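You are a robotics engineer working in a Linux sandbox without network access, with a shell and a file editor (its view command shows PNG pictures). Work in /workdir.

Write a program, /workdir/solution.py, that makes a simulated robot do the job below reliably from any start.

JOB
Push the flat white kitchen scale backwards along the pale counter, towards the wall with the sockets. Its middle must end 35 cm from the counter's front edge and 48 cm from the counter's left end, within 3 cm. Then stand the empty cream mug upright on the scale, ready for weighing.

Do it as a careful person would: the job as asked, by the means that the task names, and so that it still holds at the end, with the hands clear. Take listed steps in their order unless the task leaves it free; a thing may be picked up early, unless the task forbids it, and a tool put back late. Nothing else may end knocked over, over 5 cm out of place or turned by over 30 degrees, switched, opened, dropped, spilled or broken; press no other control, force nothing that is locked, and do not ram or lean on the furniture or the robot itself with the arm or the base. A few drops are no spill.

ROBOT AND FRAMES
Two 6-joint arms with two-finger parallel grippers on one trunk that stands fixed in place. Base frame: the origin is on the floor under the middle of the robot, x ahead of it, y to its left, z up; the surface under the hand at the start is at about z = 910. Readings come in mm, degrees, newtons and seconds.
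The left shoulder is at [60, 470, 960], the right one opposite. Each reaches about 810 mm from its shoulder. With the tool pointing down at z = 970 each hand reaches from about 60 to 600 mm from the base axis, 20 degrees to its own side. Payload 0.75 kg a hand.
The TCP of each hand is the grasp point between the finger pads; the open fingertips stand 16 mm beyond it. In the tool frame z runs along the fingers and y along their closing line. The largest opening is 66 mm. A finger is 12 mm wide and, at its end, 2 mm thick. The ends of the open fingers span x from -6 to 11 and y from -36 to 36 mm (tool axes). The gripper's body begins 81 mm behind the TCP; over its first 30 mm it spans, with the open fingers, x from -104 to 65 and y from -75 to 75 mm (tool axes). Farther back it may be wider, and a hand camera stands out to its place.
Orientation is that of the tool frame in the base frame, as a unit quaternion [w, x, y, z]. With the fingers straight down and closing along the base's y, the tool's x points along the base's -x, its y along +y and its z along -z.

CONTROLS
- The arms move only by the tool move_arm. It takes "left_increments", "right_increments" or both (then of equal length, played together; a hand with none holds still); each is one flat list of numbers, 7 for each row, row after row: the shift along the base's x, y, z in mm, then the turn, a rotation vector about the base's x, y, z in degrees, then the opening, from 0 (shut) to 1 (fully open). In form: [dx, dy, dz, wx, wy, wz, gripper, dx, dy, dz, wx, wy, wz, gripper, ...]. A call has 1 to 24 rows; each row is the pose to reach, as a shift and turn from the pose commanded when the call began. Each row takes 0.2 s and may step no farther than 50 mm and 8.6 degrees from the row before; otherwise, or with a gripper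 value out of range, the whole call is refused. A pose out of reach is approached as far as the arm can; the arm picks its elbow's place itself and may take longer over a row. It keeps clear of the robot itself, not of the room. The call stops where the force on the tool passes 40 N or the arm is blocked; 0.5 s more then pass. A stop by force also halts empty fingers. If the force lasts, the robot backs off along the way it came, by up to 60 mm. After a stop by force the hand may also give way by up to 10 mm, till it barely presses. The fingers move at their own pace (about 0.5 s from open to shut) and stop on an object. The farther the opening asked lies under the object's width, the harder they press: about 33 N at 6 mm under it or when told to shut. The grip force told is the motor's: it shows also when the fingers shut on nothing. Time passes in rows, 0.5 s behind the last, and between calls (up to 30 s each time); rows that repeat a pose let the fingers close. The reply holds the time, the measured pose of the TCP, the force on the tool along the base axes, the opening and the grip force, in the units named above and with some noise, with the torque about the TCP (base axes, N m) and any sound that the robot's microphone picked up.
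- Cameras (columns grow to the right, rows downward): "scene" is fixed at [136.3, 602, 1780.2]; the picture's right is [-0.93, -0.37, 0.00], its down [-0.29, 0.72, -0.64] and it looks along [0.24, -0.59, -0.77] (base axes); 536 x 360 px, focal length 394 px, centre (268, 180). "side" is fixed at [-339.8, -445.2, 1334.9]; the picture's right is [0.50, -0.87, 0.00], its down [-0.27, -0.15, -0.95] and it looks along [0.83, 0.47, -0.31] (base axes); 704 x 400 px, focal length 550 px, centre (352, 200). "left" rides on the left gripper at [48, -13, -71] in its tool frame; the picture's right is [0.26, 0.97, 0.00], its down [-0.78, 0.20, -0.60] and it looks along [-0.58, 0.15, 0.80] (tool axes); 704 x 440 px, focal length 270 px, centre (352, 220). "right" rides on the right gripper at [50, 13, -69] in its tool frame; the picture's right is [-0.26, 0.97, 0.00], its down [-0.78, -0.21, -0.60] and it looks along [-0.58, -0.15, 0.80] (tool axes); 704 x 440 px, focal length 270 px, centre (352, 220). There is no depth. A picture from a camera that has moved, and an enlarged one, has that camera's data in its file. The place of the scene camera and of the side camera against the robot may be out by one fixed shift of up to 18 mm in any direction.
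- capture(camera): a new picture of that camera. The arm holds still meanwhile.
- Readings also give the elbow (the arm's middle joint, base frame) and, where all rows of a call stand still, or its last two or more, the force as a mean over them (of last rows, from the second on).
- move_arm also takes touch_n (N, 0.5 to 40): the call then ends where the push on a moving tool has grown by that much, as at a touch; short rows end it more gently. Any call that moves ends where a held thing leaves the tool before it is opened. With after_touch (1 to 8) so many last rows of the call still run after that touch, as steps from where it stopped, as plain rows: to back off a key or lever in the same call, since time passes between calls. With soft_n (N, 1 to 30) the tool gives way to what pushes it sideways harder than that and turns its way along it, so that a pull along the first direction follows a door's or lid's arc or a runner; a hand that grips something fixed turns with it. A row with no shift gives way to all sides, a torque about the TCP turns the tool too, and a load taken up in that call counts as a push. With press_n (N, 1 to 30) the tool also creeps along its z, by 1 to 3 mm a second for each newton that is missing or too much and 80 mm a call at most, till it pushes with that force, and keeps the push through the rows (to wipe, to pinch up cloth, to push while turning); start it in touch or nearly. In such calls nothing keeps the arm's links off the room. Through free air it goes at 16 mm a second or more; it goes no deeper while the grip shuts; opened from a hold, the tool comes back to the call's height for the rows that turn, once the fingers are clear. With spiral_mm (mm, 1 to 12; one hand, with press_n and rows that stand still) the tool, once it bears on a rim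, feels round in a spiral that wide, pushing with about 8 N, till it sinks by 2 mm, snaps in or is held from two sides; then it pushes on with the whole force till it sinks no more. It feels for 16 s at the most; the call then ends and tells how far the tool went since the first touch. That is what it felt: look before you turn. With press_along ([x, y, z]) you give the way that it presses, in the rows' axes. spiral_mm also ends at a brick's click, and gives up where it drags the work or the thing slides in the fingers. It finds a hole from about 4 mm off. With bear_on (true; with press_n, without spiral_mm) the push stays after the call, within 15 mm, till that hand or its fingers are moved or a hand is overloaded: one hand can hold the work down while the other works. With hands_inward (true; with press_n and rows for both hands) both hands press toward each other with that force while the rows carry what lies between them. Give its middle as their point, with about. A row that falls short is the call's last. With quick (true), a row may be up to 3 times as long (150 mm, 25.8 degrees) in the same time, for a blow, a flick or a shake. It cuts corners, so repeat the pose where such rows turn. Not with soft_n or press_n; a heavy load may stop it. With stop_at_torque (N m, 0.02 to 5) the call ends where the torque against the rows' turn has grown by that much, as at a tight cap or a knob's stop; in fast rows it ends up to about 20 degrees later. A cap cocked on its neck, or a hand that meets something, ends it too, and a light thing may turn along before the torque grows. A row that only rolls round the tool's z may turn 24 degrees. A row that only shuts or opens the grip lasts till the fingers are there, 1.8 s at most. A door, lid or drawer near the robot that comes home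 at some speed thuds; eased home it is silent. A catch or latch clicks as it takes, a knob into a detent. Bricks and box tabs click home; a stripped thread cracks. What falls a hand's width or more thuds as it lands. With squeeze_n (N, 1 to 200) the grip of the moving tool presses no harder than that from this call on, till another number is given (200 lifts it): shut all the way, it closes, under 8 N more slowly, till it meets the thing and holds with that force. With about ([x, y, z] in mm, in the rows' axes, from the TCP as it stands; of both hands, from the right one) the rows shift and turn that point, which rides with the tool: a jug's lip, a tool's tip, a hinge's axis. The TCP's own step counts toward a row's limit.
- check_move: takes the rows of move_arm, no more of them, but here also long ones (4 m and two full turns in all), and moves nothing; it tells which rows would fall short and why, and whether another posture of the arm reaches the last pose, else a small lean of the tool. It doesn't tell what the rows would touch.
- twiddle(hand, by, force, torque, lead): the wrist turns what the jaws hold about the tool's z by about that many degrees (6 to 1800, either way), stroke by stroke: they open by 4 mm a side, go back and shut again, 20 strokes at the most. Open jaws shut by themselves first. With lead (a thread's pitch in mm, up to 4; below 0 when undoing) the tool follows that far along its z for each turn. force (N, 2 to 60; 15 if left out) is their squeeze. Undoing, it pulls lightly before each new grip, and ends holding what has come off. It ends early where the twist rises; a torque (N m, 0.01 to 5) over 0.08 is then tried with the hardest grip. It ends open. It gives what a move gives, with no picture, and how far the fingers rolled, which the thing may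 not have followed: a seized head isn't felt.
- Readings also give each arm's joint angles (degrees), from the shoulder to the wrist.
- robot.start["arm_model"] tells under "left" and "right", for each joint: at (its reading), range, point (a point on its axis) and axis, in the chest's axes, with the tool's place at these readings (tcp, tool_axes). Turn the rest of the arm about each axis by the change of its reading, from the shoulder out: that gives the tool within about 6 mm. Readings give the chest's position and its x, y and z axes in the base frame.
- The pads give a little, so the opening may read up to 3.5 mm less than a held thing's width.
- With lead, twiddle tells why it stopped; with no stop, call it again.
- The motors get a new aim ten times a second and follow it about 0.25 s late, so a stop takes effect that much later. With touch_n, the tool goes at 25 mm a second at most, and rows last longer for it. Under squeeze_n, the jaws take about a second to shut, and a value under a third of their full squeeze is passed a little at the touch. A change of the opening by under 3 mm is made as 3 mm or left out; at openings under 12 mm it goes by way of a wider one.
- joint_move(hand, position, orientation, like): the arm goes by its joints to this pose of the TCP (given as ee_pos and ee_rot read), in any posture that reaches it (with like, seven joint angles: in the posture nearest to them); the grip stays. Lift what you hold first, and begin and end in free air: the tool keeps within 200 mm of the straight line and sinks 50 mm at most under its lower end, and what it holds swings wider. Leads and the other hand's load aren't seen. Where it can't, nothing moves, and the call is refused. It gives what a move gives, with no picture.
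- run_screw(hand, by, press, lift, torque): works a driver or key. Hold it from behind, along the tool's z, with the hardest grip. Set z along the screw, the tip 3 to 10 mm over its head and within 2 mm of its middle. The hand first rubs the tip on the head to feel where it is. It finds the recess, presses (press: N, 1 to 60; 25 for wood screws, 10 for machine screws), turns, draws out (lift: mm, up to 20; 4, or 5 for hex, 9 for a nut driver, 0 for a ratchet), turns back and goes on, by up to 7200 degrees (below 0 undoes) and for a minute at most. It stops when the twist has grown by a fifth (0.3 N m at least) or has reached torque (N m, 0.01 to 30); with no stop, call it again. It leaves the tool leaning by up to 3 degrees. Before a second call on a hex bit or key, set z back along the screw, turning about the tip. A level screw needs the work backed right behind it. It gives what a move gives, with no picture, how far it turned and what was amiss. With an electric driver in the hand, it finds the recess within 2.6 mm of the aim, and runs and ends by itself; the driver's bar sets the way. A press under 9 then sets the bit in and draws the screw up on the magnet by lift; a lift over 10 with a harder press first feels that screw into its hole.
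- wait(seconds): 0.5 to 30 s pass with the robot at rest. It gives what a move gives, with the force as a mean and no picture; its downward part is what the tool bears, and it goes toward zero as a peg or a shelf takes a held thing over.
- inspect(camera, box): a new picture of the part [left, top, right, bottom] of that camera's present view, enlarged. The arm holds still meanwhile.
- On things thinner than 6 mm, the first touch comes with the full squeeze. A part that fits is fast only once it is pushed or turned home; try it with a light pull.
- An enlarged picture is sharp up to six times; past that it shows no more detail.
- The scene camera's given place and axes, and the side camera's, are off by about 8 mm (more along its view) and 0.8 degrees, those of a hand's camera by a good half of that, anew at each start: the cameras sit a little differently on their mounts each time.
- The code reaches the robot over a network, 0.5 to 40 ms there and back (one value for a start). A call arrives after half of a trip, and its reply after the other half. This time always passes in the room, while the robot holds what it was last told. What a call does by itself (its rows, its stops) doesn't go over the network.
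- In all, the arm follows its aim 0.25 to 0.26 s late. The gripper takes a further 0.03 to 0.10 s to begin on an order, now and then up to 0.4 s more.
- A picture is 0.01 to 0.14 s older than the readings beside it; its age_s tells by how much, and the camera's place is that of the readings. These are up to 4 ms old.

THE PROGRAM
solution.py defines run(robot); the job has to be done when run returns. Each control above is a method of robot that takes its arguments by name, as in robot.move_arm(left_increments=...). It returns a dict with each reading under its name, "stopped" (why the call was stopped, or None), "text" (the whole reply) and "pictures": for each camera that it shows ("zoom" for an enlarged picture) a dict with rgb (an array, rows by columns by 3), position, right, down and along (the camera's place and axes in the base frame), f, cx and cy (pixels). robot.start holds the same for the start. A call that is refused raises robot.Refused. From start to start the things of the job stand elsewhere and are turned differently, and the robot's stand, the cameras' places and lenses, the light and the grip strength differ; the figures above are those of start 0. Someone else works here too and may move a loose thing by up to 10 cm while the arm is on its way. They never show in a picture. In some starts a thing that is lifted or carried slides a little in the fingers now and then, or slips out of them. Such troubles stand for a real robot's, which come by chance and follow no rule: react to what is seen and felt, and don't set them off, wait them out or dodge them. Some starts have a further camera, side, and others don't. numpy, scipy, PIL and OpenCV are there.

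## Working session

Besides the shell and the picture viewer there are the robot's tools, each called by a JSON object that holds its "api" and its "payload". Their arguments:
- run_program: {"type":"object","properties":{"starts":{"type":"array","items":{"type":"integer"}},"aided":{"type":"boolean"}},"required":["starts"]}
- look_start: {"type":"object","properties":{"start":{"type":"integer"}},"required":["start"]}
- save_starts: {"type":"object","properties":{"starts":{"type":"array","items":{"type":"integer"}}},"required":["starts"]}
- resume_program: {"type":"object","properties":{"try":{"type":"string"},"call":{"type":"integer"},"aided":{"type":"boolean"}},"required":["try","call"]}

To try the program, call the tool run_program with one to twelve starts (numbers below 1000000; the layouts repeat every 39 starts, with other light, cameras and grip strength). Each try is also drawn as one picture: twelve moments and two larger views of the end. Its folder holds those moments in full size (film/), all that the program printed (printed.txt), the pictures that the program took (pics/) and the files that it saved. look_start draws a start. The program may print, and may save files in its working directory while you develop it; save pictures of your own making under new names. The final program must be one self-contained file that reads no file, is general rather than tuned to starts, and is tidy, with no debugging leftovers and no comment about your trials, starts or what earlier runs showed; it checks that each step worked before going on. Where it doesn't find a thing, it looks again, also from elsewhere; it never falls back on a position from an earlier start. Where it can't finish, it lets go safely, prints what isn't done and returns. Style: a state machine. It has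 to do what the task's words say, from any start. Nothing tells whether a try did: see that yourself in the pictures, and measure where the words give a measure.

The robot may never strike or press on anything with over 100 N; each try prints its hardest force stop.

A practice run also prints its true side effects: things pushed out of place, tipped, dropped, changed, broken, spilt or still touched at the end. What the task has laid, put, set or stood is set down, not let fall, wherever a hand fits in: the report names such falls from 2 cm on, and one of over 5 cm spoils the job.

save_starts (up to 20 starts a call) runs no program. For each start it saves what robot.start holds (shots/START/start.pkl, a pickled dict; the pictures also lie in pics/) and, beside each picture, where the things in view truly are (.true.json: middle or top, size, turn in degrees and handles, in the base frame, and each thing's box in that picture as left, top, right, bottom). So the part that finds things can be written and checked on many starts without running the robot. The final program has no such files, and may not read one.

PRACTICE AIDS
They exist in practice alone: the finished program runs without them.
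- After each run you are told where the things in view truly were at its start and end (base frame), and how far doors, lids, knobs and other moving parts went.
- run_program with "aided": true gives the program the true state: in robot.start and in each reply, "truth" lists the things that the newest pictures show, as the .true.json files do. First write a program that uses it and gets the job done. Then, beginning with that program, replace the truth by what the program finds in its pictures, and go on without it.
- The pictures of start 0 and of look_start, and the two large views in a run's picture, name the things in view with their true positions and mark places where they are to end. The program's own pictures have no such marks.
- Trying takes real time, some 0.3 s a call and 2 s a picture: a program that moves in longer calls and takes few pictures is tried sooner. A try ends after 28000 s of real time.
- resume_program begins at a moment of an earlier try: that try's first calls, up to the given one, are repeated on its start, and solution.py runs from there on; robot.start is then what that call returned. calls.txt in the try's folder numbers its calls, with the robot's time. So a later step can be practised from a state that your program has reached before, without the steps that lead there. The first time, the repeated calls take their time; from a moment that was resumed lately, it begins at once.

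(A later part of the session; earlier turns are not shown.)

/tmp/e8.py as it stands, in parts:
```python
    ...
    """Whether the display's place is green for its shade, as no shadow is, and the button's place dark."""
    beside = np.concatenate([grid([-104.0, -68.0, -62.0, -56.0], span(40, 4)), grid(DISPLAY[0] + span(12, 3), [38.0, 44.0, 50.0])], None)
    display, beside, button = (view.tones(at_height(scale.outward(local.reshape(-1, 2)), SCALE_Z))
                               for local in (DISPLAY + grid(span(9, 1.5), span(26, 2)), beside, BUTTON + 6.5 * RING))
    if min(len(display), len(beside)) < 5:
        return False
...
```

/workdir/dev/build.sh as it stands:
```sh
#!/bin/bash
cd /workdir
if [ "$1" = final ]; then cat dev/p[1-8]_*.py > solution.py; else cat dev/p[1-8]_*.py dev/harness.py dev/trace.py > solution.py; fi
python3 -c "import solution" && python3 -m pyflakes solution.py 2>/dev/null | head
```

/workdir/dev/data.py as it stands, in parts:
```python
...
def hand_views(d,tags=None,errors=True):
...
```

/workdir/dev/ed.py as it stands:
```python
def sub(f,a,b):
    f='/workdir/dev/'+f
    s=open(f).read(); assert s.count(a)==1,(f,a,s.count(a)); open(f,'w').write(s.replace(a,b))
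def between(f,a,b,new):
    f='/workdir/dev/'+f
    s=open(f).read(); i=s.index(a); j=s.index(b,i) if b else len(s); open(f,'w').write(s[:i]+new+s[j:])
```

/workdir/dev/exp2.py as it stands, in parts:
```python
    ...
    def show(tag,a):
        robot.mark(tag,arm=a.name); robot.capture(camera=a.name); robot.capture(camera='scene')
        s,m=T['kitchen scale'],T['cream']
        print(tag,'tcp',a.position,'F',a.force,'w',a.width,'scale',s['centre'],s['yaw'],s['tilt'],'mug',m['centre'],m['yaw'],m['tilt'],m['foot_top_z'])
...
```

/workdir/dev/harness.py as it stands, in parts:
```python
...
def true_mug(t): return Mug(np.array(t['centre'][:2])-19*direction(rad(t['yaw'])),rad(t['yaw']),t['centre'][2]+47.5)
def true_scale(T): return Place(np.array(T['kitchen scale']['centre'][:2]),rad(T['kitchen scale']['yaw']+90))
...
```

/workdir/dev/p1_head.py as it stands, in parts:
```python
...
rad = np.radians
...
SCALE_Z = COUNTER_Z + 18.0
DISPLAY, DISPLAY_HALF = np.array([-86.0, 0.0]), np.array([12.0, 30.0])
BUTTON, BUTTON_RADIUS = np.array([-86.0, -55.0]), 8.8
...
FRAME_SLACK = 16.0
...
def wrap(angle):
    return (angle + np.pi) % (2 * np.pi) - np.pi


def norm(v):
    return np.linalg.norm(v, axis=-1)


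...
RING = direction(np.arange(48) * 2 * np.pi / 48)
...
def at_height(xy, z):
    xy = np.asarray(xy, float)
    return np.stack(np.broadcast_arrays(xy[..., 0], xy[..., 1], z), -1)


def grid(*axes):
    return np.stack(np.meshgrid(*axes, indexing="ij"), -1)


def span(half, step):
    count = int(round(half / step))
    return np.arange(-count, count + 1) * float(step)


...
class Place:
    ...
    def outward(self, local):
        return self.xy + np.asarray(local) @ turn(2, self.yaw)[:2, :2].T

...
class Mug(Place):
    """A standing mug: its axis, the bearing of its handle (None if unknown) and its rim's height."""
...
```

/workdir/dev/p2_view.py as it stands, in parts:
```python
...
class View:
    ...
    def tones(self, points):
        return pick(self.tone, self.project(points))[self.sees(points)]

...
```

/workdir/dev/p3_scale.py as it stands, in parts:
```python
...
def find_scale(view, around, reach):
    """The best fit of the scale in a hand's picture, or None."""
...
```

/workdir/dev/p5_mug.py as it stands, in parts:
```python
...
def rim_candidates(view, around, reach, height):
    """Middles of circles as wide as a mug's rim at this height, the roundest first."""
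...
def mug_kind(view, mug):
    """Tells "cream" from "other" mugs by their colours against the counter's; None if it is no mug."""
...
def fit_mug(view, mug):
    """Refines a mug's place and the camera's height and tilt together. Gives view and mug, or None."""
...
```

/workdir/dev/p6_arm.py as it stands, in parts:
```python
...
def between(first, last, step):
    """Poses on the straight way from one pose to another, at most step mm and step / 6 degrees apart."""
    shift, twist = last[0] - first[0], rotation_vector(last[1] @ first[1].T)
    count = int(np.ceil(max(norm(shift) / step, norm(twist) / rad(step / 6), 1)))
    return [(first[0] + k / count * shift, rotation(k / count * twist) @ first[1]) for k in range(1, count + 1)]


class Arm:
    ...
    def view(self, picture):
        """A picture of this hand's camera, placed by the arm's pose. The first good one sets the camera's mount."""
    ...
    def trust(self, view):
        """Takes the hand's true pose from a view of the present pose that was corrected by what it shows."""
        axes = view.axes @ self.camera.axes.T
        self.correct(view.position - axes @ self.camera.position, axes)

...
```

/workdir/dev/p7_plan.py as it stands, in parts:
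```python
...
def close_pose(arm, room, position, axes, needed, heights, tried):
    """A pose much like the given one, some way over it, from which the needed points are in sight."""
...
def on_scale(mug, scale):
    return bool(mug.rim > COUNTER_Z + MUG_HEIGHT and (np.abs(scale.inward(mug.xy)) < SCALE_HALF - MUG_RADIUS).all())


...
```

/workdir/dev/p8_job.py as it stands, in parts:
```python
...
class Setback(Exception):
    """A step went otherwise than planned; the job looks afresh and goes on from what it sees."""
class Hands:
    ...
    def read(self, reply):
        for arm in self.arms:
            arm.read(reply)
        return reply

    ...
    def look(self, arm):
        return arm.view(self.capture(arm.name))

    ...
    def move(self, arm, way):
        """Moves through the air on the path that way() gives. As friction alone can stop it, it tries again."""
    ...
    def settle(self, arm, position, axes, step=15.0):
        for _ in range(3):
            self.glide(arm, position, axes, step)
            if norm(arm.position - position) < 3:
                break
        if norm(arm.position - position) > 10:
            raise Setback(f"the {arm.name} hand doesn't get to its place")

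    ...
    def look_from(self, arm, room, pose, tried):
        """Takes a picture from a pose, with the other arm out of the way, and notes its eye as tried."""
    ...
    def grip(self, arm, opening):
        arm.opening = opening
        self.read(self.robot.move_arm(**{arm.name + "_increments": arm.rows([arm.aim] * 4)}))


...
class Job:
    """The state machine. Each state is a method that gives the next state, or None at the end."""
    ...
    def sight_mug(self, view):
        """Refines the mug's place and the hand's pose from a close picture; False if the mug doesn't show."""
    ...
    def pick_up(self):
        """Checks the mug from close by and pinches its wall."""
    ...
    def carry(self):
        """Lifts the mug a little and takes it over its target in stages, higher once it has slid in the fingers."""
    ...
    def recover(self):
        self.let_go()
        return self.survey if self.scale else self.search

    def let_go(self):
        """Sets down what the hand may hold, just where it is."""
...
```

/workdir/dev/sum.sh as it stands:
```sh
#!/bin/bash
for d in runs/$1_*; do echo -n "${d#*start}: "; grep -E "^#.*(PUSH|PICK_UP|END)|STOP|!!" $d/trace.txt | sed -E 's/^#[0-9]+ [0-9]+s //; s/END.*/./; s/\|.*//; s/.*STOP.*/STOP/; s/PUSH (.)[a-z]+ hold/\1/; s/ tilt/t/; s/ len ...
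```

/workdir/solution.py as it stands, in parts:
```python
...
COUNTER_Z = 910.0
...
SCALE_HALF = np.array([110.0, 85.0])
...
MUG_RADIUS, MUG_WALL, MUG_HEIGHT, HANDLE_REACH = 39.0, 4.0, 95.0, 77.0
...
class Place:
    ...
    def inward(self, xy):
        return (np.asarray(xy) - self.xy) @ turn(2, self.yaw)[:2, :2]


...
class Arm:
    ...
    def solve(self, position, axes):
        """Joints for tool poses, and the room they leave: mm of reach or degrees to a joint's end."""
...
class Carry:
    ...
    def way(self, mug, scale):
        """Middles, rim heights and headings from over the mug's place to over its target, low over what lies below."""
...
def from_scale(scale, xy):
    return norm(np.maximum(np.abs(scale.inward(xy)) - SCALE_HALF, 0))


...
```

```bash
cd /workdir && python3 - <<'E'
s=open('/tmp/e8.py').read()
a=s.index("    beside = np.concatenate"); b=s.index("    if min(len(display)")
s=s[:a]+'''    parts = DISPLAY + grid(span(9, 1.5), span(26, 2)), DISPLAY + grid([-18.0, 18.0, 24.0, 30.0], span(40, 4)), BUTTON + 6.5 * RING
    display, beside, button = (view.tones(at_height(scale.outward(part), SCALE_Z)) for part in parts)
'''+s[b:]
s+='''
sub('p8_job.py',"""        arms, miss = self.hands.arms, norm(self.goal - self.scale.xy)
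        loaded = on_scale(self.mug, self.scale)
""","""        arms, miss, loaded = self.hands.arms, self.miss(), self.loaded()
""")
sub('p8_job.py',"""        self.mug = replace(carry.target, yaw=self.mug.yaw + carry.turn)
""","""        self.mug, self.fumbled = replace(carry.target, yaw=self.mug.yaw + carry.turn), False
""")
sub('p8_job.py',"""    def recover(self):
        self.let_go()
        return self.survey if self.scale else self.search
""","""    def recover(self):
        \\"\\"\\"Looks afresh. After a slip the scale is still where it was measured, but the mug may hide its marks.\\"\\"\\"
        self.fumbled, self.mug_seen = self.fumbled or self.pinch is not None, False
        self.let_go()
        return self.find_mug if self.fumbled else self.survey if self.scale else self.search
""")
sub('p8_job.py',"""        raise Setback("the cream mug isn't to be seen standing")""","""        self.fumbled = False
        raise Setback("the cream mug isn't to be seen standing")""")
between('p8_job.py',"    def sight_mug(self, view):","    def pick_up(self):",\'\'\'    def sight_mug(self, view, may_lean):
        """Refines the mug's place and the hand's pose from a close picture; False if the mug doesn't show.

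        A mug that leans on the scale's edge doesn't fit an upright one's outline; its rim then has to do."""
        for score, xy in rim_candidates(view, self.mug.xy, (130, 130), self.mug.rim)[:4]:
            seen = replace(self.mug, xy=xy)
            kind, near = mug_kind(view, seen), norm(xy - self.mug.xy) < 2 * FRAME_SLACK
            if score > 0.4 and (kind == "cream" or near and kind is None):
                fit = fit_mug(view, seen) or may_lean and kind and (view, seen)
                if fit:
                    view, self.mug = fit
                    if not near:
                        self.mug.yaw = None
                        raise Setback("the mug isn't where it was")
                    self.plan.pinch.arm.trust(view)
                    return True
        return False

\'\'\')
sub('p8_job.py',"""        for _ in range(3):
            pose = close_pose(arm, room, *pinch""","""        for attempt in range(3):
            pose = close_pose(arm, room, *pinch""")
sub('p8_job.py',"""self.sight_mug(hands.look_from(arm, room, pose, tried)):""","""self.sight_mug(hands.look_from(arm, room, pose, tried), self.fumbled and attempt):""")
sub('p8_job.py',"""        self.sight_mug(hands.look(arm))""","""        self.sight_mug(hands.look(arm), self.fumbled and attempt)""")
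'''
open('/tmp/e8.py','w').write(s)
E
python3 /tmp/e8.py && dev/build.sh && cat > dev/t57.py <<'E'
exec(open('dev/data.py').read())
from collections import Counter
c=Counter()
for d in sorted(sum([glob.glob(f'runs/{r}*') for r in sys.argv[1:]],[])):
    for tag,a,v,rgb,T in hand_views(d,('survey','search','push')):
        if 'kitchen scale' not in T: continue
        S=true_scale(T); f=find_scale(v,S.xy,(260,280))
        r='none' if not f else 'good' if norm(f[1].xy-S.xy)<42 and abs(wrap(f[1].yaw-S.yaw))<rad(7) else 'bad'
        c[tag,r]+=1
        if r=='bad' or r=='none' and tag!='push' and '016' not in d: print(d[7:],a.n,tag[:2],r,f and round(norm(f[1].xy-S.xy)),end='; ')
print(c)
E
export OMP_NUM_THREADS=1; (timeout 570 python3 dev/t57.py 014 &  timeout 570 python3 dev/t57.py 015 016_start96; wait)
python3 - <<'E'
exec(open('dev/data.py').read())
for d in ('016_start96','016_start81'):
  for tag,a,v,rgb,T in hand_views('runs/'+d,('pick_up',)):
    M=true_mug(T['cream'])
    if a.n<100: continue
    print(d,a.n,T['cream']['tilt'],[(round(s,2),np.round(xy-M.xy),mug_kind(v,Mug(xy)),bool(fit_mug(v,Mug(xy)))) for s,xy in rim_candidates(v,M.xy,(130,130),1005)[:1]])
E
```

```text
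4_start41 5 se none None; 4_start41 7 se none None; 4_start41 15 su none None; 4_start42 5 se none None; 4_start44 5 se none None; 4_start44 7 se none None; 4_start47 5 se none None; 4_start47 7 se none None; 4_start48 7 su none None; 4_start52 9 su none None; Counter({('survey', 'good'): 93, ('push', 'good'): 54, ('push', 'none'): 13, ('search', 'good'): 12, ('search', 'none'): 7, ('survey', 'none'): 3})
5_start86 5 se none None; 5_start86 7 se none None; 5_start86 9 se none None; 5_start86 11 se none None; 5_start97 90 pu bad 22; 6_start96 157 su bad 60; 6_start96 218 su bad 47; 6_start96 341 su bad 45; 6_start96 380 su bad 48; 6_start96 442 su bad 44; Counter({('survey', 'good'): 68, ('survey', 'none'): 60, ('push', 'good'): 38, ('search', 'good'): 21, ('push', 'none'): 19, ('search', 'none'): 19, ('survey', 'bad'): 5, ('push', 'bad'): 1})
016_start96 120 25 [(np.float32(0.56), array([87., 64.]), None, False)]
016_start96 122 25 [(np.float32(0.5), array([  87., -138.]), None, False)]
016_start96 124 25 [(np.float32(0.5), array([-24.,   6.]), 'cream', False)]
016_start96 131 25 [(np.float32(0.54), array([72., 58.]), None, False)]
016_start96 133 25 [(np.float32(0.51), array([-26.,   4.]), 'cream', False)]
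016_start96 135 25 [(np.float32(0.58), array([  96., -124.]), None, False)]
016_start96 173 25 [(np.float32(0.52), array([ 22., 172.]), None, False)]
016_start96 175 25 [(np.float32(0.48), array([-27.,   2.]), 'cream', False)]
016_start96 177 25 [(np.float32(0.42), array([-30.,   8.]), 'cream', False)]
016_start96 203 25 [(np.float32(0.55), array([-22.,   2.]), 'cream', False)]
016_start96 205 25 [(np.float32(0.56), array([-24.,   4.]), 'cream', False)]
016_start96 207 25 [(np.float32(0.54), array([12., -8.]), None, False)]
016_start81 208 0 [(np.float32(0.38), array([45., 46.]), None, False)]
016_start81 210 0 [(np.float32(0.41), array([42., 15.]), 'cream', False)]
016_start81 212 0 [(np.float32(0.44), array([-129.,  102.]), None, False)]
016_start81 240 0 [(np.float32(0.54), array([14.,  9.]), 'cream', False)]
016_start81 242 0 [(np.float32(0.45), array([-147.,  129.]), None, False)]
```

```bash
cd /workdir && cat > /tmp/e9.py <<'E'
import sys; sys.path.insert(0,'dev')
from ed import *
between('p8_job.py',"    def sight_mug(self, view, may_lean):","    def pick_up(self):",'''    def sight_mug(self, view):
        """Refines the mug's place and the hand's pose from a close picture; False if the mug doesn't show.

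        A mug that slipped near the scale's edge may stand on either side of it or lean; then its rim has to do."""
        astride = self.fumbled and from_scale(self.scale, self.mug.xy) < MUG_RADIUS + FRAME_SLACK
        rims = np.linspace(COUNTER_Z, SCALE_Z, 3) + MUG_HEIGHT if astride else [self.mug.rim]
        candidates = [(score, Mug(xy, self.mug.yaw, rim))
                      for rim in rims for score, xy in rim_candidates(view, self.mug.xy, (130, 130), rim)[:4]]
        for score, seen in sorted(candidates, key=lambda candidate: -candidate[0]):
            kind, near = mug_kind(view, seen), norm(seen.xy - self.mug.xy) < 2 * FRAME_SLACK
            if score > 0.4 and (kind == "cream" or near and kind is None):
                fit = fit_mug(view, seen) or astride and kind and (view, seen)
                if fit:
                    view, self.mug = fit
                    if not near:
                        self.mug.yaw = None
                        raise Setback("the mug isn't where it was")
                    self.plan.pinch.arm.trust(view)
                    return True
        return False

''')
sub('p8_job.py',"""        for attempt in range(3):
            pose = close_pose(arm, room, *pinch""","""        for _ in range(3):
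            pose = close_pose(arm, room, *pinch""")
sub('p8_job.py',"tried), self.fumbled and attempt):","tried)):")
sub('p8_job.py',"self.sight_mug(hands.look(arm), self.fumbled and attempt)","self.sight_mug(hands.look(arm))")
E
python3 /tmp/e9.py && dev/build.sh && cat > dev/hack_drop.py <<'E'
_carry=Job.carry
def carry(self):
    if getattr(self,'dropped',0) or self.plan.target.rim<1010: return _carry(self)
    self.dropped=1
    hands, pinch, arm = self.hands, self.pinch, self.pinch.arm
    xy, rims, headings = self.plan.way(self.mug, self.scale)
    hands.settle(arm, *pinch.pose(xy[0], rims[0], headings[0]), 8.0)
    out=-45+int(abs(hands.robot.start['left_ee_pos'][0])*10)%90
    t=np.linspace(0,len(xy)-1,400); P=np.stack([np.interp(t,np.arange(len(xy)),c) for c in (*xy.T,rims,headings)],-1)
    signed=from_scale(self.scale,P[:,:2])+np.minimum((np.abs(self.scale.inward(P[:,:2]))-SCALE_HALF).max(1),0)
    k=np.flatnonzero(signed>out)[-1]; P=P[np.linspace(0,k,2+int(t[k])).astype(int)]
    path=arm.solve(*pinch.pose(P[:,:2],P[:,2],P[:,3]))[0]
    hands.move(arm, lambda: path[np.argmin(norm(path - arm.joints)):])
    self.mug=replace(self.mug,xy=P[-1,:2]); print('drop at',out)
    hands.grip(arm,20.0); hands.robot.wait(seconds=1)
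    raise Setback('dropped on purpose')
Job.carry=carry
E
cat dev/hack_drop.py >> solution.py; python3 -c "import solution"
```

```text
(no output)
```

{"api": "run_program", "payload": {"starts": [49,54,79,82,84,88,96,81], "aided": true}}

```text
start 49: the program ran to its end; ended at 587 s after 351 calls; force stops 0; side effects: mug tipped; picture: runs/017_start49/film.png
truly, at the start (base frame, mm): kitchen scale middle [392.0, -124.0, 919.0], turned -90.0 degrees; tea counter worktop top [579.0, -400.0, 910.0], turned -90.0 degrees; mug middle [444.0, 104.0, 957.0], turned -121.0 degrees; kitchen scale tare button middle [306.0, -179.0, 929.0], slid to -0.0 (shut 0.0, open 2.0); mug middle [375.0, 268.0, 957.0], turned 90.0 degrees; teaspoon middle [370.0, -450.0, 917.0], turned 90.0 degrees; electric cooking pot heat dial middle [553.0, -460.0, 962.0], turned to 210.0 degrees (shut 210.0, open 0.0); kettle switch middle [573.0, 133.0, 948.0], turned to 0.0 degrees (shut 0.0, open 14.0); dial middle [380.0, -620.0, 958.0], turned to 0.0 degrees (shut 0.0, open 355.0); top tea counter drawer middle [516.0, 38.0, 787.0], slid to 0.0 (shut 0.0, open 475.0); kettle lid middle [671.0, 185.0, 1125.0], turned to -0.0 degrees (shut 0.0, open 82.0); electric cooking pot lid middle [683.0, -460.0, 1125.0], turned -90.0 degrees; kettle middle [670.0, 157.0, 1024.0], turned -90.0 degrees; kitchen timer middle [380.0, -620.0, 927.0], turned -90.0 degrees; electric cooking pot middle [683.0, -460.0, 1005.0], turned -90.0 degrees; kettle base middle [670.0, 188.0, 921.0], turned -90.0 degrees
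truly, at the end (base frame, mm): kitchen scale middle [624.0, -125.0, 919.0], turned -86.0 degrees; tea counter worktop top [579.0, -400.0, 910.0], turned -90.0 degrees; mug middle [525.0, 48.0, 941.0], turned -172.0 degrees; dial middle [380.0, -620.0, 958.0], turned to 0.0 degrees (shut 0.0, open 355.0); teaspoon middle [370.0, -450.0, 917.0], turned 90.0 degrees; kitchen timer middle [380.0, -620.0, 927.0], turned -90.0 degrees; mug middle [375.0, 268.0, 957.0], turned 90.0 degrees; electric cooking pot heat dial middle [553.0, -460.0, 962.0], turned to 210.0 degrees (shut 210.0, open 0.0); electric cooking pot lid middle [683.0, -460.0, 1125.0], turned -90.0 degrees
truly, parts that move: kitchen scale tare button slides from 0 (shut) to 2 (open) mm: -0 at the start, -0 to -0 on the way, -0 at the end; electric cooking pot heat dial turns from 210 (shut) to 0 (open) degrees: 210 at the start, 210 to 210 on the way, 210 at the end; kettle switch turns from 0 (shut) to 14 (open) degrees: 0 at the start, 0 to 0 on the way, 0 at the end; dial turns from 0 (shut) to 355 (open) degrees: 0 at the start, 0 to 0 on the way, 0 at the end; top tea counter drawer slides from 0 (shut) to 475 (open) mm: 0 at the start, 0 to 0 on the way, 0 at the end; kettle lid turns from 0 (shut) to 82 (open) degrees: -0 at the start, -0 to -0 on the way, -0 at the end; second tea counter drawer slides from 0 (shut) to 475 (open) mm: 0 at the start, 0 to 0 on the way, 0 at the end
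drop at -28
carry: dropped on purpose
find_mug: the cream mug isn't to be seen standing
find_mug: the cream mug isn't to be seen standing
find_mug: the cream mug isn't to be seen standing
find_mug: the cream mug isn't to be seen standing
find_mug: the cream mug isn't to be seen standing
find_mug: the cream mug isn't to be seen standing
find_mug: the cream mug isn't to be seen standing
find_mug: the cream mug isn't to be seen standing
find_mug: the cream mug isn't to be seen standing
find_mug: the cream mug isn't to be seen standing
find_mug: the cream mug isn't to be seen standing
find_mug: the cream mug isn't to be seen standing
Not done: the mug isn't on the scale

start 54: the program ran to its end; ended at 195 s after 133 calls; force stops 3, the hardest at 40 N; side effects: none; picture: runs/017_start54/film.png
truly, at the start (base frame, mm): kitchen scale middle [422.0, -290.0, 919.0], turned -90.0 degrees; tea counter worktop top [579.0, -450.0, 910.0], turned -90.0 degrees; mug middle [389.0, 14.0, 957.0], turned -33.0 degrees; kitchen scale tare button middle [336.0, -345.0, 929.0], slid to -0.0 (shut 0.0, open 2.0); mug middle [394.0, 218.0, 957.0], turned 90.0 degrees; teaspoon middle [370.0, -500.0, 917.0], turned 90.0 degrees; kettle lid middle [671.0, 135.0, 1125.0], turned to -0.0 degrees (shut 0.0, open 82.0); electric cooking pot heat dial middle [553.0, -510.0, 962.0], turned to 210.0 degrees (shut 210.0, open 0.0)
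truly, at the end (base frame, mm): kitchen scale middle [625.0, -182.0, 919.0], turned -91.0 degrees; tea counter worktop top [579.0, -450.0, 910.0], turned -90.0 degrees; mug middle [650.0, -188.0, 975.0], turned -1.0 degrees; teaspoon middle [370.0, -500.0, 917.0], turned 90.0 degrees; dial middle [380.0, -670.0, 958.0], turned to 0.0 degrees (shut 0.0, open 355.0); kitchen timer middle [380.0, -670.0, 927.0], turned -90.0 degrees; electric cooking pot heat dial middle [553.0, -510.0, 962.0], turned to 210.0 degrees (shut 210.0, open 0.0); mug middle [394.0, 218.0, 957.0], turned 90.0 degrees; electric cooking pot lid middle [683.0, -510.0, 1125.0], turned -90.0 degrees; kitchen scale tare button middle [538.0, -236.0, 929.0], slid to -0.0 (shut 0.0, open 2.0); electric cooking pot middle [683.0, -510.0, 1005.0], turned -90.0 degrees
truly, parts that move: kitchen scale tare button slides from 0 (shut) to 2 (open) mm: -0 at the start, -0 to -0 on the way, -0 at the end; kettle lid turns from 0 (shut) to 82 (open) degrees: -0 at the start, -0 to -0 on the way, -0 at the end; electric cooking pot heat dial turns from 210 (shut) to 0 (open) degrees: 210 at the start, 210 to 210 on the way, 210 at the end; dial turns from 0 (shut) to 355 (open) degrees: 0 at the start, 0 to 0 on the way, 0 at the end; kettle switch turns from 0 (shut) to 14 (open) degrees: 0 at the start, 0 to 0 on the way, 0 at the end; top tea counter drawer slides from 0 (shut) to 475 (open) mm: 0 at the start, 0 to 0 on the way, 0 at the end; left tea counter cupboard door turns from 0 (shut) to 94 (open) degrees: 0 at the start, 0 to 0 on the way, 0 at the end; second tea counter drawer slides from 0 (shut) to 475 (open) mm: 0 at the start, 0 to 0 on the way, 0 at the end
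drop at -38
carry: dropped on purpose
Done.

start 79: the program ran to its end; ended at 397 s after 234 calls; force stops 8, the hardest at 40 N; side effects: none; picture: runs/017_start79/film.png
truly, at the start (base frame, mm): kitchen scale middle [443.0, -26.0, 919.0], turned -90.0 degrees; tea counter worktop top [579.0, -400.0, 910.0], turned -90.0 degrees; mug middle [397.0, 129.0, 957.0], turned -165.0 degrees; kitchen scale tare button middle [357.0, -81.0, 929.0], slid to -0.0 (shut 0.0, open 2.0); teaspoon middle [370.0, -450.0, 917.0], turned 90.0 degrees; mug middle [500.0, 268.0, 957.0], turned 90.0 degrees; kettle switch middle [573.0, 133.0, 948.0], turned to 0.0 degrees (shut 0.0, open 14.0); electric cooking pot heat dial middle [553.0, -460.0, 962.0], turned to 210.0 degrees (shut 210.0, open 0.0); top tea counter drawer middle [516.0, 38.0, 787.0], slid to 0.0 (shut 0.0, open 475.0); kettle lid middle [671.0, 185.0, 1125.0], turned to -0.0 degrees (shut 0.0, open 82.0); kettle middle [670.0, 157.0, 1024.0], turned -90.0 degrees
truly, at the end (base frame, mm): kitchen scale middle [626.0, -118.0, 919.0], turned -89.0 degrees; tea counter worktop top [579.0, -400.0, 910.0], turned -90.0 degrees; mug middle [624.0, -115.0, 975.0], turned -133.0 degrees; dial middle [380.0, -620.0, 958.0], turned to 0.0 degrees (shut 0.0, open 355.0); teaspoon middle [370.0, -450.0, 917.0], turned 90.0 degrees; kitchen timer middle [380.0, -620.0, 927.0], turned -90.0 degrees; electric cooking pot heat dial middle [553.0, -460.0, 962.0], turned to 210.0 degrees (shut 210.0, open 0.0); mug middle [500.0, 268.0, 957.0], turned 90.0 degrees; electric cooking pot lid middle [683.0, -460.0, 1125.0], turned -90.0 degrees
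truly, parts that move: kitchen scale tare button slides from 0 (shut) to 2 (open) mm: -0 at the start, -0 to -0 on the way, -0 at the end; kettle switch turns from 0 (shut) to 14 (open) degrees: 0 at the start, 0 to 0 on the way, 0 at the end; electric cooking pot heat dial turns from 210 (shut) to 0 (open) degrees: 210 at the start, 210 to 210 on the way, 210 at the end; top tea counter drawer slides from 0 (shut) to 475 (open) mm: 0 at the start, 0 to 0 on the way, 0 at the end; kettle lid turns from 0 (shut) to 82 (open) degrees: -0 at the start, -0 to -0 on the way, -0 at the end; dial turns from 0 (shut) to 355 (open) degrees: 0 at the start, 0 to 0 on the way, 0 at the end
carry: the right hand was stopped on its way
push: the scale isn't where it was
drop at -28
carry: dropped on purpose
Done.

start 82: the program ran to its end; ended at 344 s after 196 calls; force stops 0; side effects: none; picture: runs/017_start82/film.png
truly, at the start (base frame, mm): kitchen scale middle [462.0, -140.0, 919.0], turned -90.0 degrees; tea counter worktop top [579.0, -400.0, 910.0], turned -90.0 degrees; mug middle [343.0, 129.0, 957.0], turned -138.0 degrees; kitchen scale tare button middle [376.0, -195.0, 929.0], slid to -0.0 (shut 0.0, open 2.0); mug middle [383.0, 268.0, 957.0], turned 90.0 degrees; kettle switch middle [573.0, 133.0, 948.0], turned to 0.0 degrees (shut 0.0, open 14.0); teaspoon middle [370.0, -450.0, 917.0], turned 90.0 degrees; top tea counter drawer middle [516.0, 38.0, 787.0], slid to 0.0 (shut 0.0, open 475.0); kettle lid middle [671.0, 185.0, 1125.0], turned to -0.0 degrees (shut 0.0, open 82.0); kettle middle [670.0, 157.0, 1024.0], turned -90.0 degrees; kettle base middle [670.0, 188.0, 921.0], turned -90.0 degrees
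truly, at the end (base frame, mm): kitchen scale middle [623.0, -131.0, 919.0], turned -88.0 degrees; tea counter worktop top [579.0, -400.0, 910.0], turned -90.0 degrees; mug middle [644.0, -119.0, 975.0], turned -125.0 degrees; dial middle [380.0, -620.0, 958.0], turned to 0.0 degrees (shut 0.0, open 355.0); teaspoon middle [370.0, -450.0, 917.0], turned 90.0 degrees; kitchen timer middle [380.0, -620.0, 927.0], turned -90.0 degrees; mug middle [383.0, 268.0, 957.0], turned 90.0 degrees; electric cooking pot heat dial middle [553.0, -460.0, 962.0], turned to 210.0 degrees (shut 210.0, open 0.0); electric cooking pot lid middle [683.0, -460.0, 1125.0], turned -90.0 degrees
truly, parts that move: kitchen scale tare button slides from 0 (shut) to 2 (open) mm: -0 at the start, -0 to -0 on the way, -0 at the end; kettle switch turns from 0 (shut) to 14 (open) degrees: 0 at the start, 0 to 0 on the way, 0 at the end; top tea counter drawer slides from 0 (shut) to 475 (open) mm: 0 at the start, 0 to 0 on the way, 0 at the end; kettle lid turns from 0 (shut) to 82 (open) degrees: -0 at the start, -0 to -0 on the way, -0 at the end; dial turns from 0 (shut) to 355 (open) degrees: 0 at the start, 0 to 0 on the way, 0 at the end; electric cooking pot heat dial turns from 210 (shut) to 0 (open) degrees: 210 at the start, 210 to 210 on the way, 210 at the end; wall cupboard light button slides from 0 (shut) to 2 (open) mm: -0 at the start, -0 to -0 on the way, -0 at the end; second tea counter drawer slides from 0 (shut) to 475 (open) mm: 0 at the start, 0 to 0 on the way, 0 at the end
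push: the scale isn't before the fingers
push: the scale isn't before the fingers
push: the scale isn't before the fingers
drop at -31
carry: dropped on purpose
Done.

start 84: the program ran to its end; ended at 739 s after 396 calls; force stops 0; side effects: none; picture: runs/017_start84/film.png
truly, at the start (base frame, mm): kitchen scale middle [451.0, -201.0, 919.0], turned -90.0 degrees; tea counter worktop top [579.0, -400.0, 910.0], turned -90.0 degrees; mug middle [350.0, -38.0, 957.0], turned -8.0 degrees; kitchen scale tare button middle [365.0, -256.0, 929.0], slid to -0.0 (shut 0.0, open 2.0); mug middle [430.0, 154.0, 957.0], turned 90.0 degrees; teaspoon middle [370.0, -450.0, 917.0], turned 90.0 degrees; electric cooking pot heat dial middle [553.0, -460.0, 962.0], turned to 210.0 degrees (shut 210.0, open 0.0); kettle switch middle [573.0, 133.0, 948.0], turned to 0.0 degrees (shut 0.0, open 14.0); top tea counter drawer middle [516.0, 38.0, 787.0], slid to 0.0 (shut 0.0, open 475.0); dial middle [380.0, -620.0, 958.0], turned to 0.0 degrees (shut 0.0, open 355.0); electric cooking pot lid middle [683.0, -460.0, 1125.0], turned -90.0 degrees; kettle lid middle [671.0, 185.0, 1125.0], turned to -0.0 degrees (shut 0.0, open 82.0); kettle middle [670.0, 157.0, 1024.0], turned -90.0 degrees; kitchen timer middle [380.0, -620.0, 927.0], turned -90.0 degrees; electric cooking pot middle [683.0, -460.0, 1005.0], turned -90.0 degrees; kettle base middle [670.0, 188.0, 921.0], turned -90.0 degrees
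truly, at the end (base frame, mm): kitchen scale middle [625.0, -136.0, 919.0], turned -94.0 degrees; tea counter worktop top [579.0, -400.0, 910.0], turned -90.0 degrees; mug middle [536.0, -115.0, 975.0], turned -26.0 degrees; teaspoon middle [370.0, -450.0, 917.0], turned 90.0 degrees; dial middle [380.0, -620.0, 958.0], turned to 0.0 degrees (shut 0.0, open 355.0); kitchen timer middle [380.0, -620.0, 927.0], turned -90.0 degrees; electric cooking pot heat dial middle [553.0, -460.0, 962.0], turned to 210.0 degrees (shut 210.0, open 0.0); electric cooking pot lid middle [683.0, -460.0, 1125.0], turned -90.0 degrees; mug middle [430.0, 154.0, 957.0], turned 90.0 degrees
truly, parts that move: kitchen scale tare button slides from 0 (shut) to 2 (open) mm: -0 at the start, -0 to -0 on the way, -0 at the end; electric cooking pot heat dial turns from 210 (shut) to 0 (open) degrees: 210 at the start, 210 to 210 on the way, 210 at the end; kettle switch turns from 0 (shut) to 14 (open) degrees: 0 at the start, 0 to 0 on the way, 0 at the end; top tea counter drawer slides from 0 (shut) to 475 (open) mm: 0 at the start, 0 to 0 on the way, 0 at the end; dial turns from 0 (shut) to 355 (open) degrees: 0 at the start, 0 to 0 on the way, 0 at the end; kettle lid turns from 0 (shut) to 82 (open) degrees: -0 at the start, -0 to -0 on the way, -0 at the end; second tea counter drawer slides from 0 (shut) to 475 (open) mm: 0 at the start, 0 to 0 on the way, 0 at the end
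drop at 18
carry: dropped on purpose
find_mug: the cream mug isn't to be seen standing
search: the scale isn't to be seen
search: the scale isn't to be seen
search: the scale isn't to be seen
search: the scale isn't to be seen
search: the scale isn't to be seen
search: the scale isn't to be seen
search: the scale isn't to be seen
search: the scale isn't to be seen
search: the scale isn't to be seen
search: the scale isn't to be seen
search: the scale isn't to be seen
Not done: the mug isn't on the scale

start 88: the program ran to its end; ended at 246 s after 160 calls; force stops 0; side effects: none; picture: runs/017_start88/film.png
truly, at the start (base frame, mm): kitchen scale middle [392.0, -124.0, 919.0], turned -90.0 degrees; tea counter worktop top [579.0, -400.0, 910.0], turned -90.0 degrees; mug middle [444.0, 104.0, 957.0], turned -121.0 degrees; kitchen scale tare button middle [306.0, -179.0, 929.0], slid to -0.0 (shut 0.0, open 2.0); mug middle [375.0, 268.0, 957.0], turned 90.0 degrees; teaspoon middle [370.0, -450.0, 917.0], turned 90.0 degrees; kettle switch middle [573.0, 133.0, 948.0], turned to 0.0 degrees (shut 0.0, open 14.0); top tea counter drawer middle [516.0, 38.0, 787.0], slid to 0.0 (shut 0.0, open 475.0); electric cooking pot heat dial middle [553.0, -460.0, 962.0], turned to 210.0 degrees (shut 210.0, open 0.0); kettle lid middle [671.0, 185.0, 1125.0], turned to -0.0 degrees (shut 0.0, open 82.0); kettle middle [670.0, 157.0, 1024.0], turned -90.0 degrees; kettle base middle [670.0, 188.0, 921.0], turned -90.0 degrees
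truly, at the end (base frame, mm): kitchen scale middle [624.0, -119.0, 919.0], turned -89.0 degrees; tea counter worktop top [579.0, -400.0, 910.0], turned -90.0 degrees; mug middle [604.0, -134.0, 975.0], turned -123.0 degrees; dial middle [380.0, -620.0, 958.0], turned to 0.0 degrees (shut 0.0, open 355.0); teaspoon middle [370.0, -450.0, 917.0], turned 90.0 degrees; kitchen timer middle [380.0, -620.0, 927.0], turned -90.0 degrees; mug middle [375.0, 268.0, 957.0], turned 90.0 degrees; electric cooking pot heat dial middle [553.0, -460.0, 962.0], turned to 210.0 degrees (shut 210.0, open 0.0); electric cooking pot lid middle [683.0, -460.0, 1125.0], turned -90.0 degrees; electric cooking pot middle [683.0, -460.0, 1005.0], turned -90.0 degrees
truly, parts that move: kitchen scale tare button slides from 0 (shut) to 2 (open) mm: -0 at the start, -0 to -0 on the way, -0 at the end; kettle switch turns from 0 (shut) to 14 (open) degrees: 0 at the start, 0 to 0 on the way, 0 at the end; top tea counter drawer slides from 0 (shut) to 475 (open) mm: 0 at the start, 0 to 0 on the way, 0 at the end; electric cooking pot heat dial turns from 210 (shut) to 0 (open) degrees: 210 at the start, 210 to 210 on the way, 210 at the end; kettle lid turns from 0 (shut) to 82 (open) degrees: -0 at the start, -0 to -0 on the way, -0 at the end; dial turns from 0 (shut) to 355 (open) degrees: 0 at the start, 0 to 0 on the way, 0 at the end; second tea counter drawer slides from 0 (shut) to 475 (open) mm: 0 at the start, 0 to 0 on the way, 0 at the end
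drop at 39
carry: dropped on purpose
Done.

start 96: the program ran to its end; ended at 373 s after 232 calls; force stops 0; side effects: none; picture: runs/017_start96/film.png
truly, at the start (base frame, mm): kitchen scale middle [370.0, -198.0, 919.0], turned -90.0 degrees; tea counter worktop top [579.0, -400.0, 910.0], turned -90.0 degrees; mug middle [316.0, 41.0, 957.0], turned 69.0 degrees; kitchen scale tare button middle [284.0, -253.0, 929.0], slid to -0.0 (shut 0.0, open 2.0); teaspoon middle [370.0, -450.0, 917.0], turned 90.0 degrees; mug middle [430.0, 156.0, 957.0], turned 90.0 degrees; electric cooking pot heat dial middle [553.0, -460.0, 962.0], turned to 210.0 degrees (shut 210.0, open 0.0)
truly, at the end (base frame, mm): kitchen scale middle [621.0, -127.0, 919.0], turned -87.0 degrees; tea counter worktop top [579.0, -400.0, 910.0], turned -90.0 degrees; mug middle [636.0, -122.0, 975.0], turned 55.0 degrees; dial middle [380.0, -620.0, 958.0], turned to 0.0 degrees (shut 0.0, open 355.0); teaspoon middle [370.0, -450.0, 917.0], turned 90.0 degrees; kitchen timer middle [380.0, -620.0, 927.0], turned -90.0 degrees; electric cooking pot heat dial middle [553.0, -460.0, 962.0], turned to 210.0 degrees (shut 210.0, open 0.0); electric cooking pot lid middle [683.0, -460.0, 1125.0], turned -90.0 degrees; mug middle [430.0, 156.0, 957.0], turned 90.0 degrees; electric cooking pot middle [683.0, -460.0, 1005.0], turned -90.0 degrees
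truly, parts that move: kitchen scale tare button slides from 0 (shut) to 2 (open) mm: -0 at the start, -0 to -0 on the way, -0 at the end; electric cooking pot heat dial turns from 210 (shut) to 0 (open) degrees: 210 at the start, 210 to 210 on the way, 210 at the end; dial turns from 0 (shut) to 355 (open) degrees: 0 at the start, 0 to 0 on the way, 0 at the end; kettle switch turns from 0 (shut) to 14 (open) degrees: 0 at the start, 0 to 0 on the way, 0 at the end; top tea counter drawer slides from 0 (shut) to 475 (open) mm: 0 at the start, 0 to 0 on the way, 0 at the end; kettle lid turns from 0 (shut) to 82 (open) degrees: -0 at the start, -0 to -0 on the way, -0 at the end; second tea counter drawer slides from 0 (shut) to 475 (open) mm: 0 at the start, 0 to 0 on the way, 0 at the end; left tea counter cupboard door turns from 0 (shut) to 94 (open) degrees: 0 at the start, 0 to 0 on the way, 0 at the end
push: the scale isn't before the fingers
feel_height: the scale isn't before the fingers
feel_height: the fingers came down on something
drop at -22
carry: dropped on purpose
Done.

start 81: the program ran to its end; ended at 210 s after 135 calls; force stops 0; side effects: none; picture: runs/017_start81/film.png
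truly, at the start (base frame, mm): kitchen scale middle [398.0, -190.0, 919.0], turned -90.0 degrees; tea counter worktop top [579.0, -400.0, 910.0], turned -90.0 degrees; mug middle [320.0, 24.0, 957.0], turned -24.0 degrees; kitchen scale tare button middle [312.0, -245.0, 929.0], slid to -0.0 (shut 0.0, open 2.0); teaspoon middle [370.0, -450.0, 917.0], turned 90.0 degrees; mug middle [430.0, 233.0, 957.0], turned 90.0 degrees; electric cooking pot heat dial middle [553.0, -460.0, 962.0], turned to 210.0 degrees (shut 210.0, open 0.0); dial middle [380.0, -620.0, 958.0], turned to 0.0 degrees (shut 0.0, open 355.0); kettle lid middle [671.0, 185.0, 1125.0], turned to -0.0 degrees (shut 0.0, open 82.0); kitchen timer middle [380.0, -620.0, 927.0], turned -90.0 degrees; electric cooking pot lid middle [683.0, -460.0, 1125.0], turned -90.0 degrees; kettle switch middle [573.0, 133.0, 948.0], turned to 0.0 degrees (shut 0.0, open 14.0); kettle middle [670.0, 157.0, 1024.0], turned -90.0 degrees; electric cooking pot middle [683.0, -460.0, 1005.0], turned -90.0 degrees; kettle base middle [670.0, 188.0, 921.0], turned -90.0 degrees
truly, at the end (base frame, mm): kitchen scale middle [623.0, -126.0, 919.0], turned -90.0 degrees; tea counter worktop top [579.0, -400.0, 910.0], turned -90.0 degrees; mug middle [641.0, -119.0, 975.0], turned -7.0 degrees; dial middle [380.0, -620.0, 958.0], turned to 0.0 degrees (shut 0.0, open 355.0); teaspoon middle [370.0, -450.0, 917.0], turned 90.0 degrees; kitchen timer middle [380.0, -620.0, 927.0], turned -90.0 degrees; electric cooking pot heat dial middle [553.0, -460.0, 962.0], turned to 210.0 degrees (shut 210.0, open 0.0); mug middle [430.0, 233.0, 957.0], turned 90.0 degrees; electric cooking pot lid middle [683.0, -460.0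, 1125.0], turned -90.0 degrees
truly, parts that move: kitchen scale tare button slides from 0 (shut) to 2 (open) mm: -0 at the start, -0 to -0 on the way, -0 at the end; electric cooking pot heat dial turns from 210 (shut) to 0 (open) degrees: 210 at the start, 210 to 210 on the way, 210 at the end; dial turns from 0 (shut) to 355 (open) degrees: 0 at the start, 0 to 0 on the way, 0 at the end; kettle lid turns from 0 (shut) to 82 (open) degrees: -0 at the start, -0 to -0 on the way, -0 at the end; kettle switch turns from 0 (shut) to 14 (open) degrees: 0 at the start, 0 to 0 on the way, 0 at the end; top tea counter drawer slides from 0 (shut) to 475 (open) mm: 0 at the start, 0 to 0 on the way, 0 at the end; second tea counter drawer slides from 0 (shut) to 475 (open) mm: 0 at the start, 0 to 0 on the way, 0 at the end
drop at -40
carry: dropped on purpose
Done.
```

```bash
cd /workdir && dev/sum.sh 017 | cut -c1-420; echo; grep -n -B6 -A10 "dropped on purpose" runs/017_start49/trace.txt | sed -E 's/ +/ /g; s/\|TS.* TM/TM/' | cut -c1-150; echo;  grep -n -B4 -A14 "dropped on purpose" runs/017_start84/trace.txt | sed -E 's/ +/ /g' | cut -c1-170
```

```text
49: r0t18L166^ [l t6] r-24t24L51 r0t18L17 [r t42] <dropped on purpose> <the cream mug isn't to be seen standing> <the cream mug isn't to be seen standing> <the cream mug isn't to be seen standing> <the cream mug isn't to be seen standing> <the cream mug isn't to be seen standing> <the cream mug isn't to be seen standing> <the cream mug isn't to be seen standing> <the cream mug isn't to be seen standing> <the cream mu
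54: r42t18L165 STOP STOP STOP r42t18L69 [r t33] <dropped on purpose> [r t33] . 
79: [r t48] STOP STOP STOP STOP STOP STOP STOP STOP <the right hand was stopped on its way> [l t6] l-48t36L138 <the scale isn't where it was> l-66t30L130 r0t18L98 [l t6] [r t39] <dropped on purpose> [r t42] . 
81: r0t18L120^ r42t18L122 [r t42] <dropped on purpose> [r t42] . 
82: r0t18L142 r30t18L24 <the scale isn't before the fingers> r30t18L23 <the scale isn't before the fingers> r30t18L24 <the scale isn't before the fingers> r0t18L23 [l t6] [r t39] <dropped on purpose> [r t42] . 
84: r0t18L45 r42t18L77 r54t18L71 [r t36] <dropped on purpose> <the cream mug isn't to be seen standing> <the scale isn't to be seen> <the scale isn't to be seen> <the scale isn't to be seen> <the scale isn't to be seen> <the scale isn't to be seen> <the scale isn't to be seen> <the scale isn't to be seen> <the scale isn't to be seen> <the scale isn't to be seen> <the scale isn't to be seen> <the scale isn't to be see
88: r0t18L165^ r0t18L67 [l t6] [r t39] <dropped on purpose> [r t42] . 
96: r24t18L197^ <the scale isn't before the fingers> r0t18L31^ r0t18L54^ r48t18L178 <the scale isn't before the fingers> r48t18L119 <the fingers came down on something> r48t18L120 r48t18L72 [r t36] <dropped on purpose> [r t42] . 

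190- #147 mv r at[ 373.9 128.2 1001.8] err[ 2.9 -0.2 3. ] F[ -9.3 -15.6 -4.6] w66.0 
191- #148 mv r at[367.9 128.8 992.2] err[-3.1 0.4 -6.6] F[-2.4 -4. -5.2] w66.0 
192-#149 242s CARRY TM[398.1 120.1] z906.0 t5 d[ 5.9 -9.9]-4
193- #150 mv r at[ 374.4 127.6 1017.6] err[ 3.4 -0.8 1.8] F[-10.9 -16.5 -10.7] w7.9 
194- #151 mv r at[ 369.3 127.1 1015.4] err[-1.7 -1.3 -0.4] F[-10.3 -17.7 -7.6] w7.9 
195- #152 mv r at[ 552.4 -46.7 1036.4] err[1.7 2.2 2.6] F[-23. -15.3 -9.8] w4.3 
196: !! Setback('dropped on purpose')
197-#154 251s RECOVER TM[543.8 50.6] z879.0 t89 d[ 32.2 -127.4]46
198-#156 255s FIND_MUG TM[543.8 50.6] z879.0 t89 d[ 32.2 -127.4]46
199- #160 mv l at[ 484.2 68.6 1159. ] err[ -9.8 -11.6 -5. ] F[-10.6 13.7 -7.3] w65.8 BIG sag[-1.5 -0.8 1.4 1. -1.4 -1.3] 
200- #162 pic left TM[543.8 50.6] z879.0 t89 d[ 32.2 -127.4]46
201- #165 pic left TM[543.8 50.6] z879.0 t89 d[ 32.2 -127.4]46
202- #167 pic left TM[543.8 50.6] z879.0 t89 d[ 32.2 -127.4]46
203- #169 pic left TM[543.8 50.6] z879.0 t89 d[ 32.2 -127.4]46
204- #171 pic left TM[543.8 50.6] z879.0 t89 d[ 32.2 -127.4]46
205- #173 pic left TM[543.8 50.6] z879.0 t89 d[ 32.2 -127.4]46
206- !! Setback("the cream mug isn't to be seen standing")

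155-#113 159s CARRY |TS[ 625. -136.]-4 d[ 8.6 -6.5]0.3 TM[334.5 -35.7] z909.0 t2 d[-7.3 8.9]4
156- #114 mv r at[ 350.4 -54.4 1007.2] err[-0.8 1.3 -7. ] F[ 1.4 1.4 -13.1] w6.7 
157- #115 mv r at[ 351.2 -55. 1012.9] err[ 0. 0.7 -1.3] F[ 7.7 20.3 -0.4] w6.7 
158- #116 mv r at[ 524.5 -140. 1035.8] err[-1.3 -2.7 3.6] F[-15.4 -12.6 -7.1] w6.7 
159: !! Setback('dropped on purpose')
160-#118 167s RECOVER |TS[ 625. -136.]-4 d[ 8.6 -6.5]0.3 TM[ 518.9 -106.7] z928.0 t0 d[-11.2 2.3]17
161-#120 171s FIND_MUG |TS[ 625. -136.]-4 d[ 8.6 -6.5]0.3 TM[ 518.9 -106.7] z928.0 t0 d[-11.2 2.3]17
162- #123 mv l at[ 414.4 -1.1 1171.1] err[ -5.1 -8.5 -13.3] F[-14.7 13.6 -8.1] w66.0 BIG sag[-1.5 -0.1 0.8 1.1 -0.9 -1.3] 
163- #124 pic left |TS[ 625. -136.]-4 d[ 8.6 -6.5]0.3 TM[ 518.9 -106.7] z928.0 t0 d[-11.2 2.3]17
164- #126 pic left |TS[ 625. -136.]-4 d[ 8.6 -6.5]0.3 TM[ 518.9 -106.7] z928.0 t0 d[-11.2 2.3]17
165- #128 pic left |TS[ 625. -136.]-4 d[ 8.6 -6.5]0.3 TM[ 518.9 -106.7] z928.0 t0 d[-11.2 2.3]17
166- #130 pic left |TS[ 625. -136.]-4 d[ 8.6 -6.5]0.3 TM[ 518.9 -106.7] z928.0 t0 d[-11.2 2.3]17
167- #132 pic left |TS[ 625. -136.]-4 d[ 8.6 -6.5]0.3 TM[ 518.9 -106.7] z928.0 t0 d[-11.2 2.3]17
168- #135 pic left |TS[ 625. -136.]-4 d[ 8.6 -6.5]0.3 TM[ 518.9 -106.7] z928.0 t0 d[-11.2 2.3]17
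169- !! Setback("the cream mug isn't to be seen standing")
170-#135 198s RECOVER |TS[ 625. -136.]-4 d[ 8.6 -6.5]0.3 TM[ 518.9 -106.7] z928.0 t0 d[-11.2 2.3]17
171-#135 198s SURVEY |TS[ 625. -136.]-4 d[ 8.6 -6.5]0.3 TM[ 518.9 -106.7] z928.0 t0 d[-11.2 2.3]17
172- #138 pic left |TS[ 625. -136.]-4 d[ 8.6 -6.5]0.3 TM[ 518.9 -106.7] z928.0 t0 d[-11.2 2.3]17
173- #140 pic left |TS[ 625. -136.]-4 d[ 8.6 -6.5]0.3 TM[ 518.9 -106.7] z928.0 t0 d[-11.2 2.3]17
```

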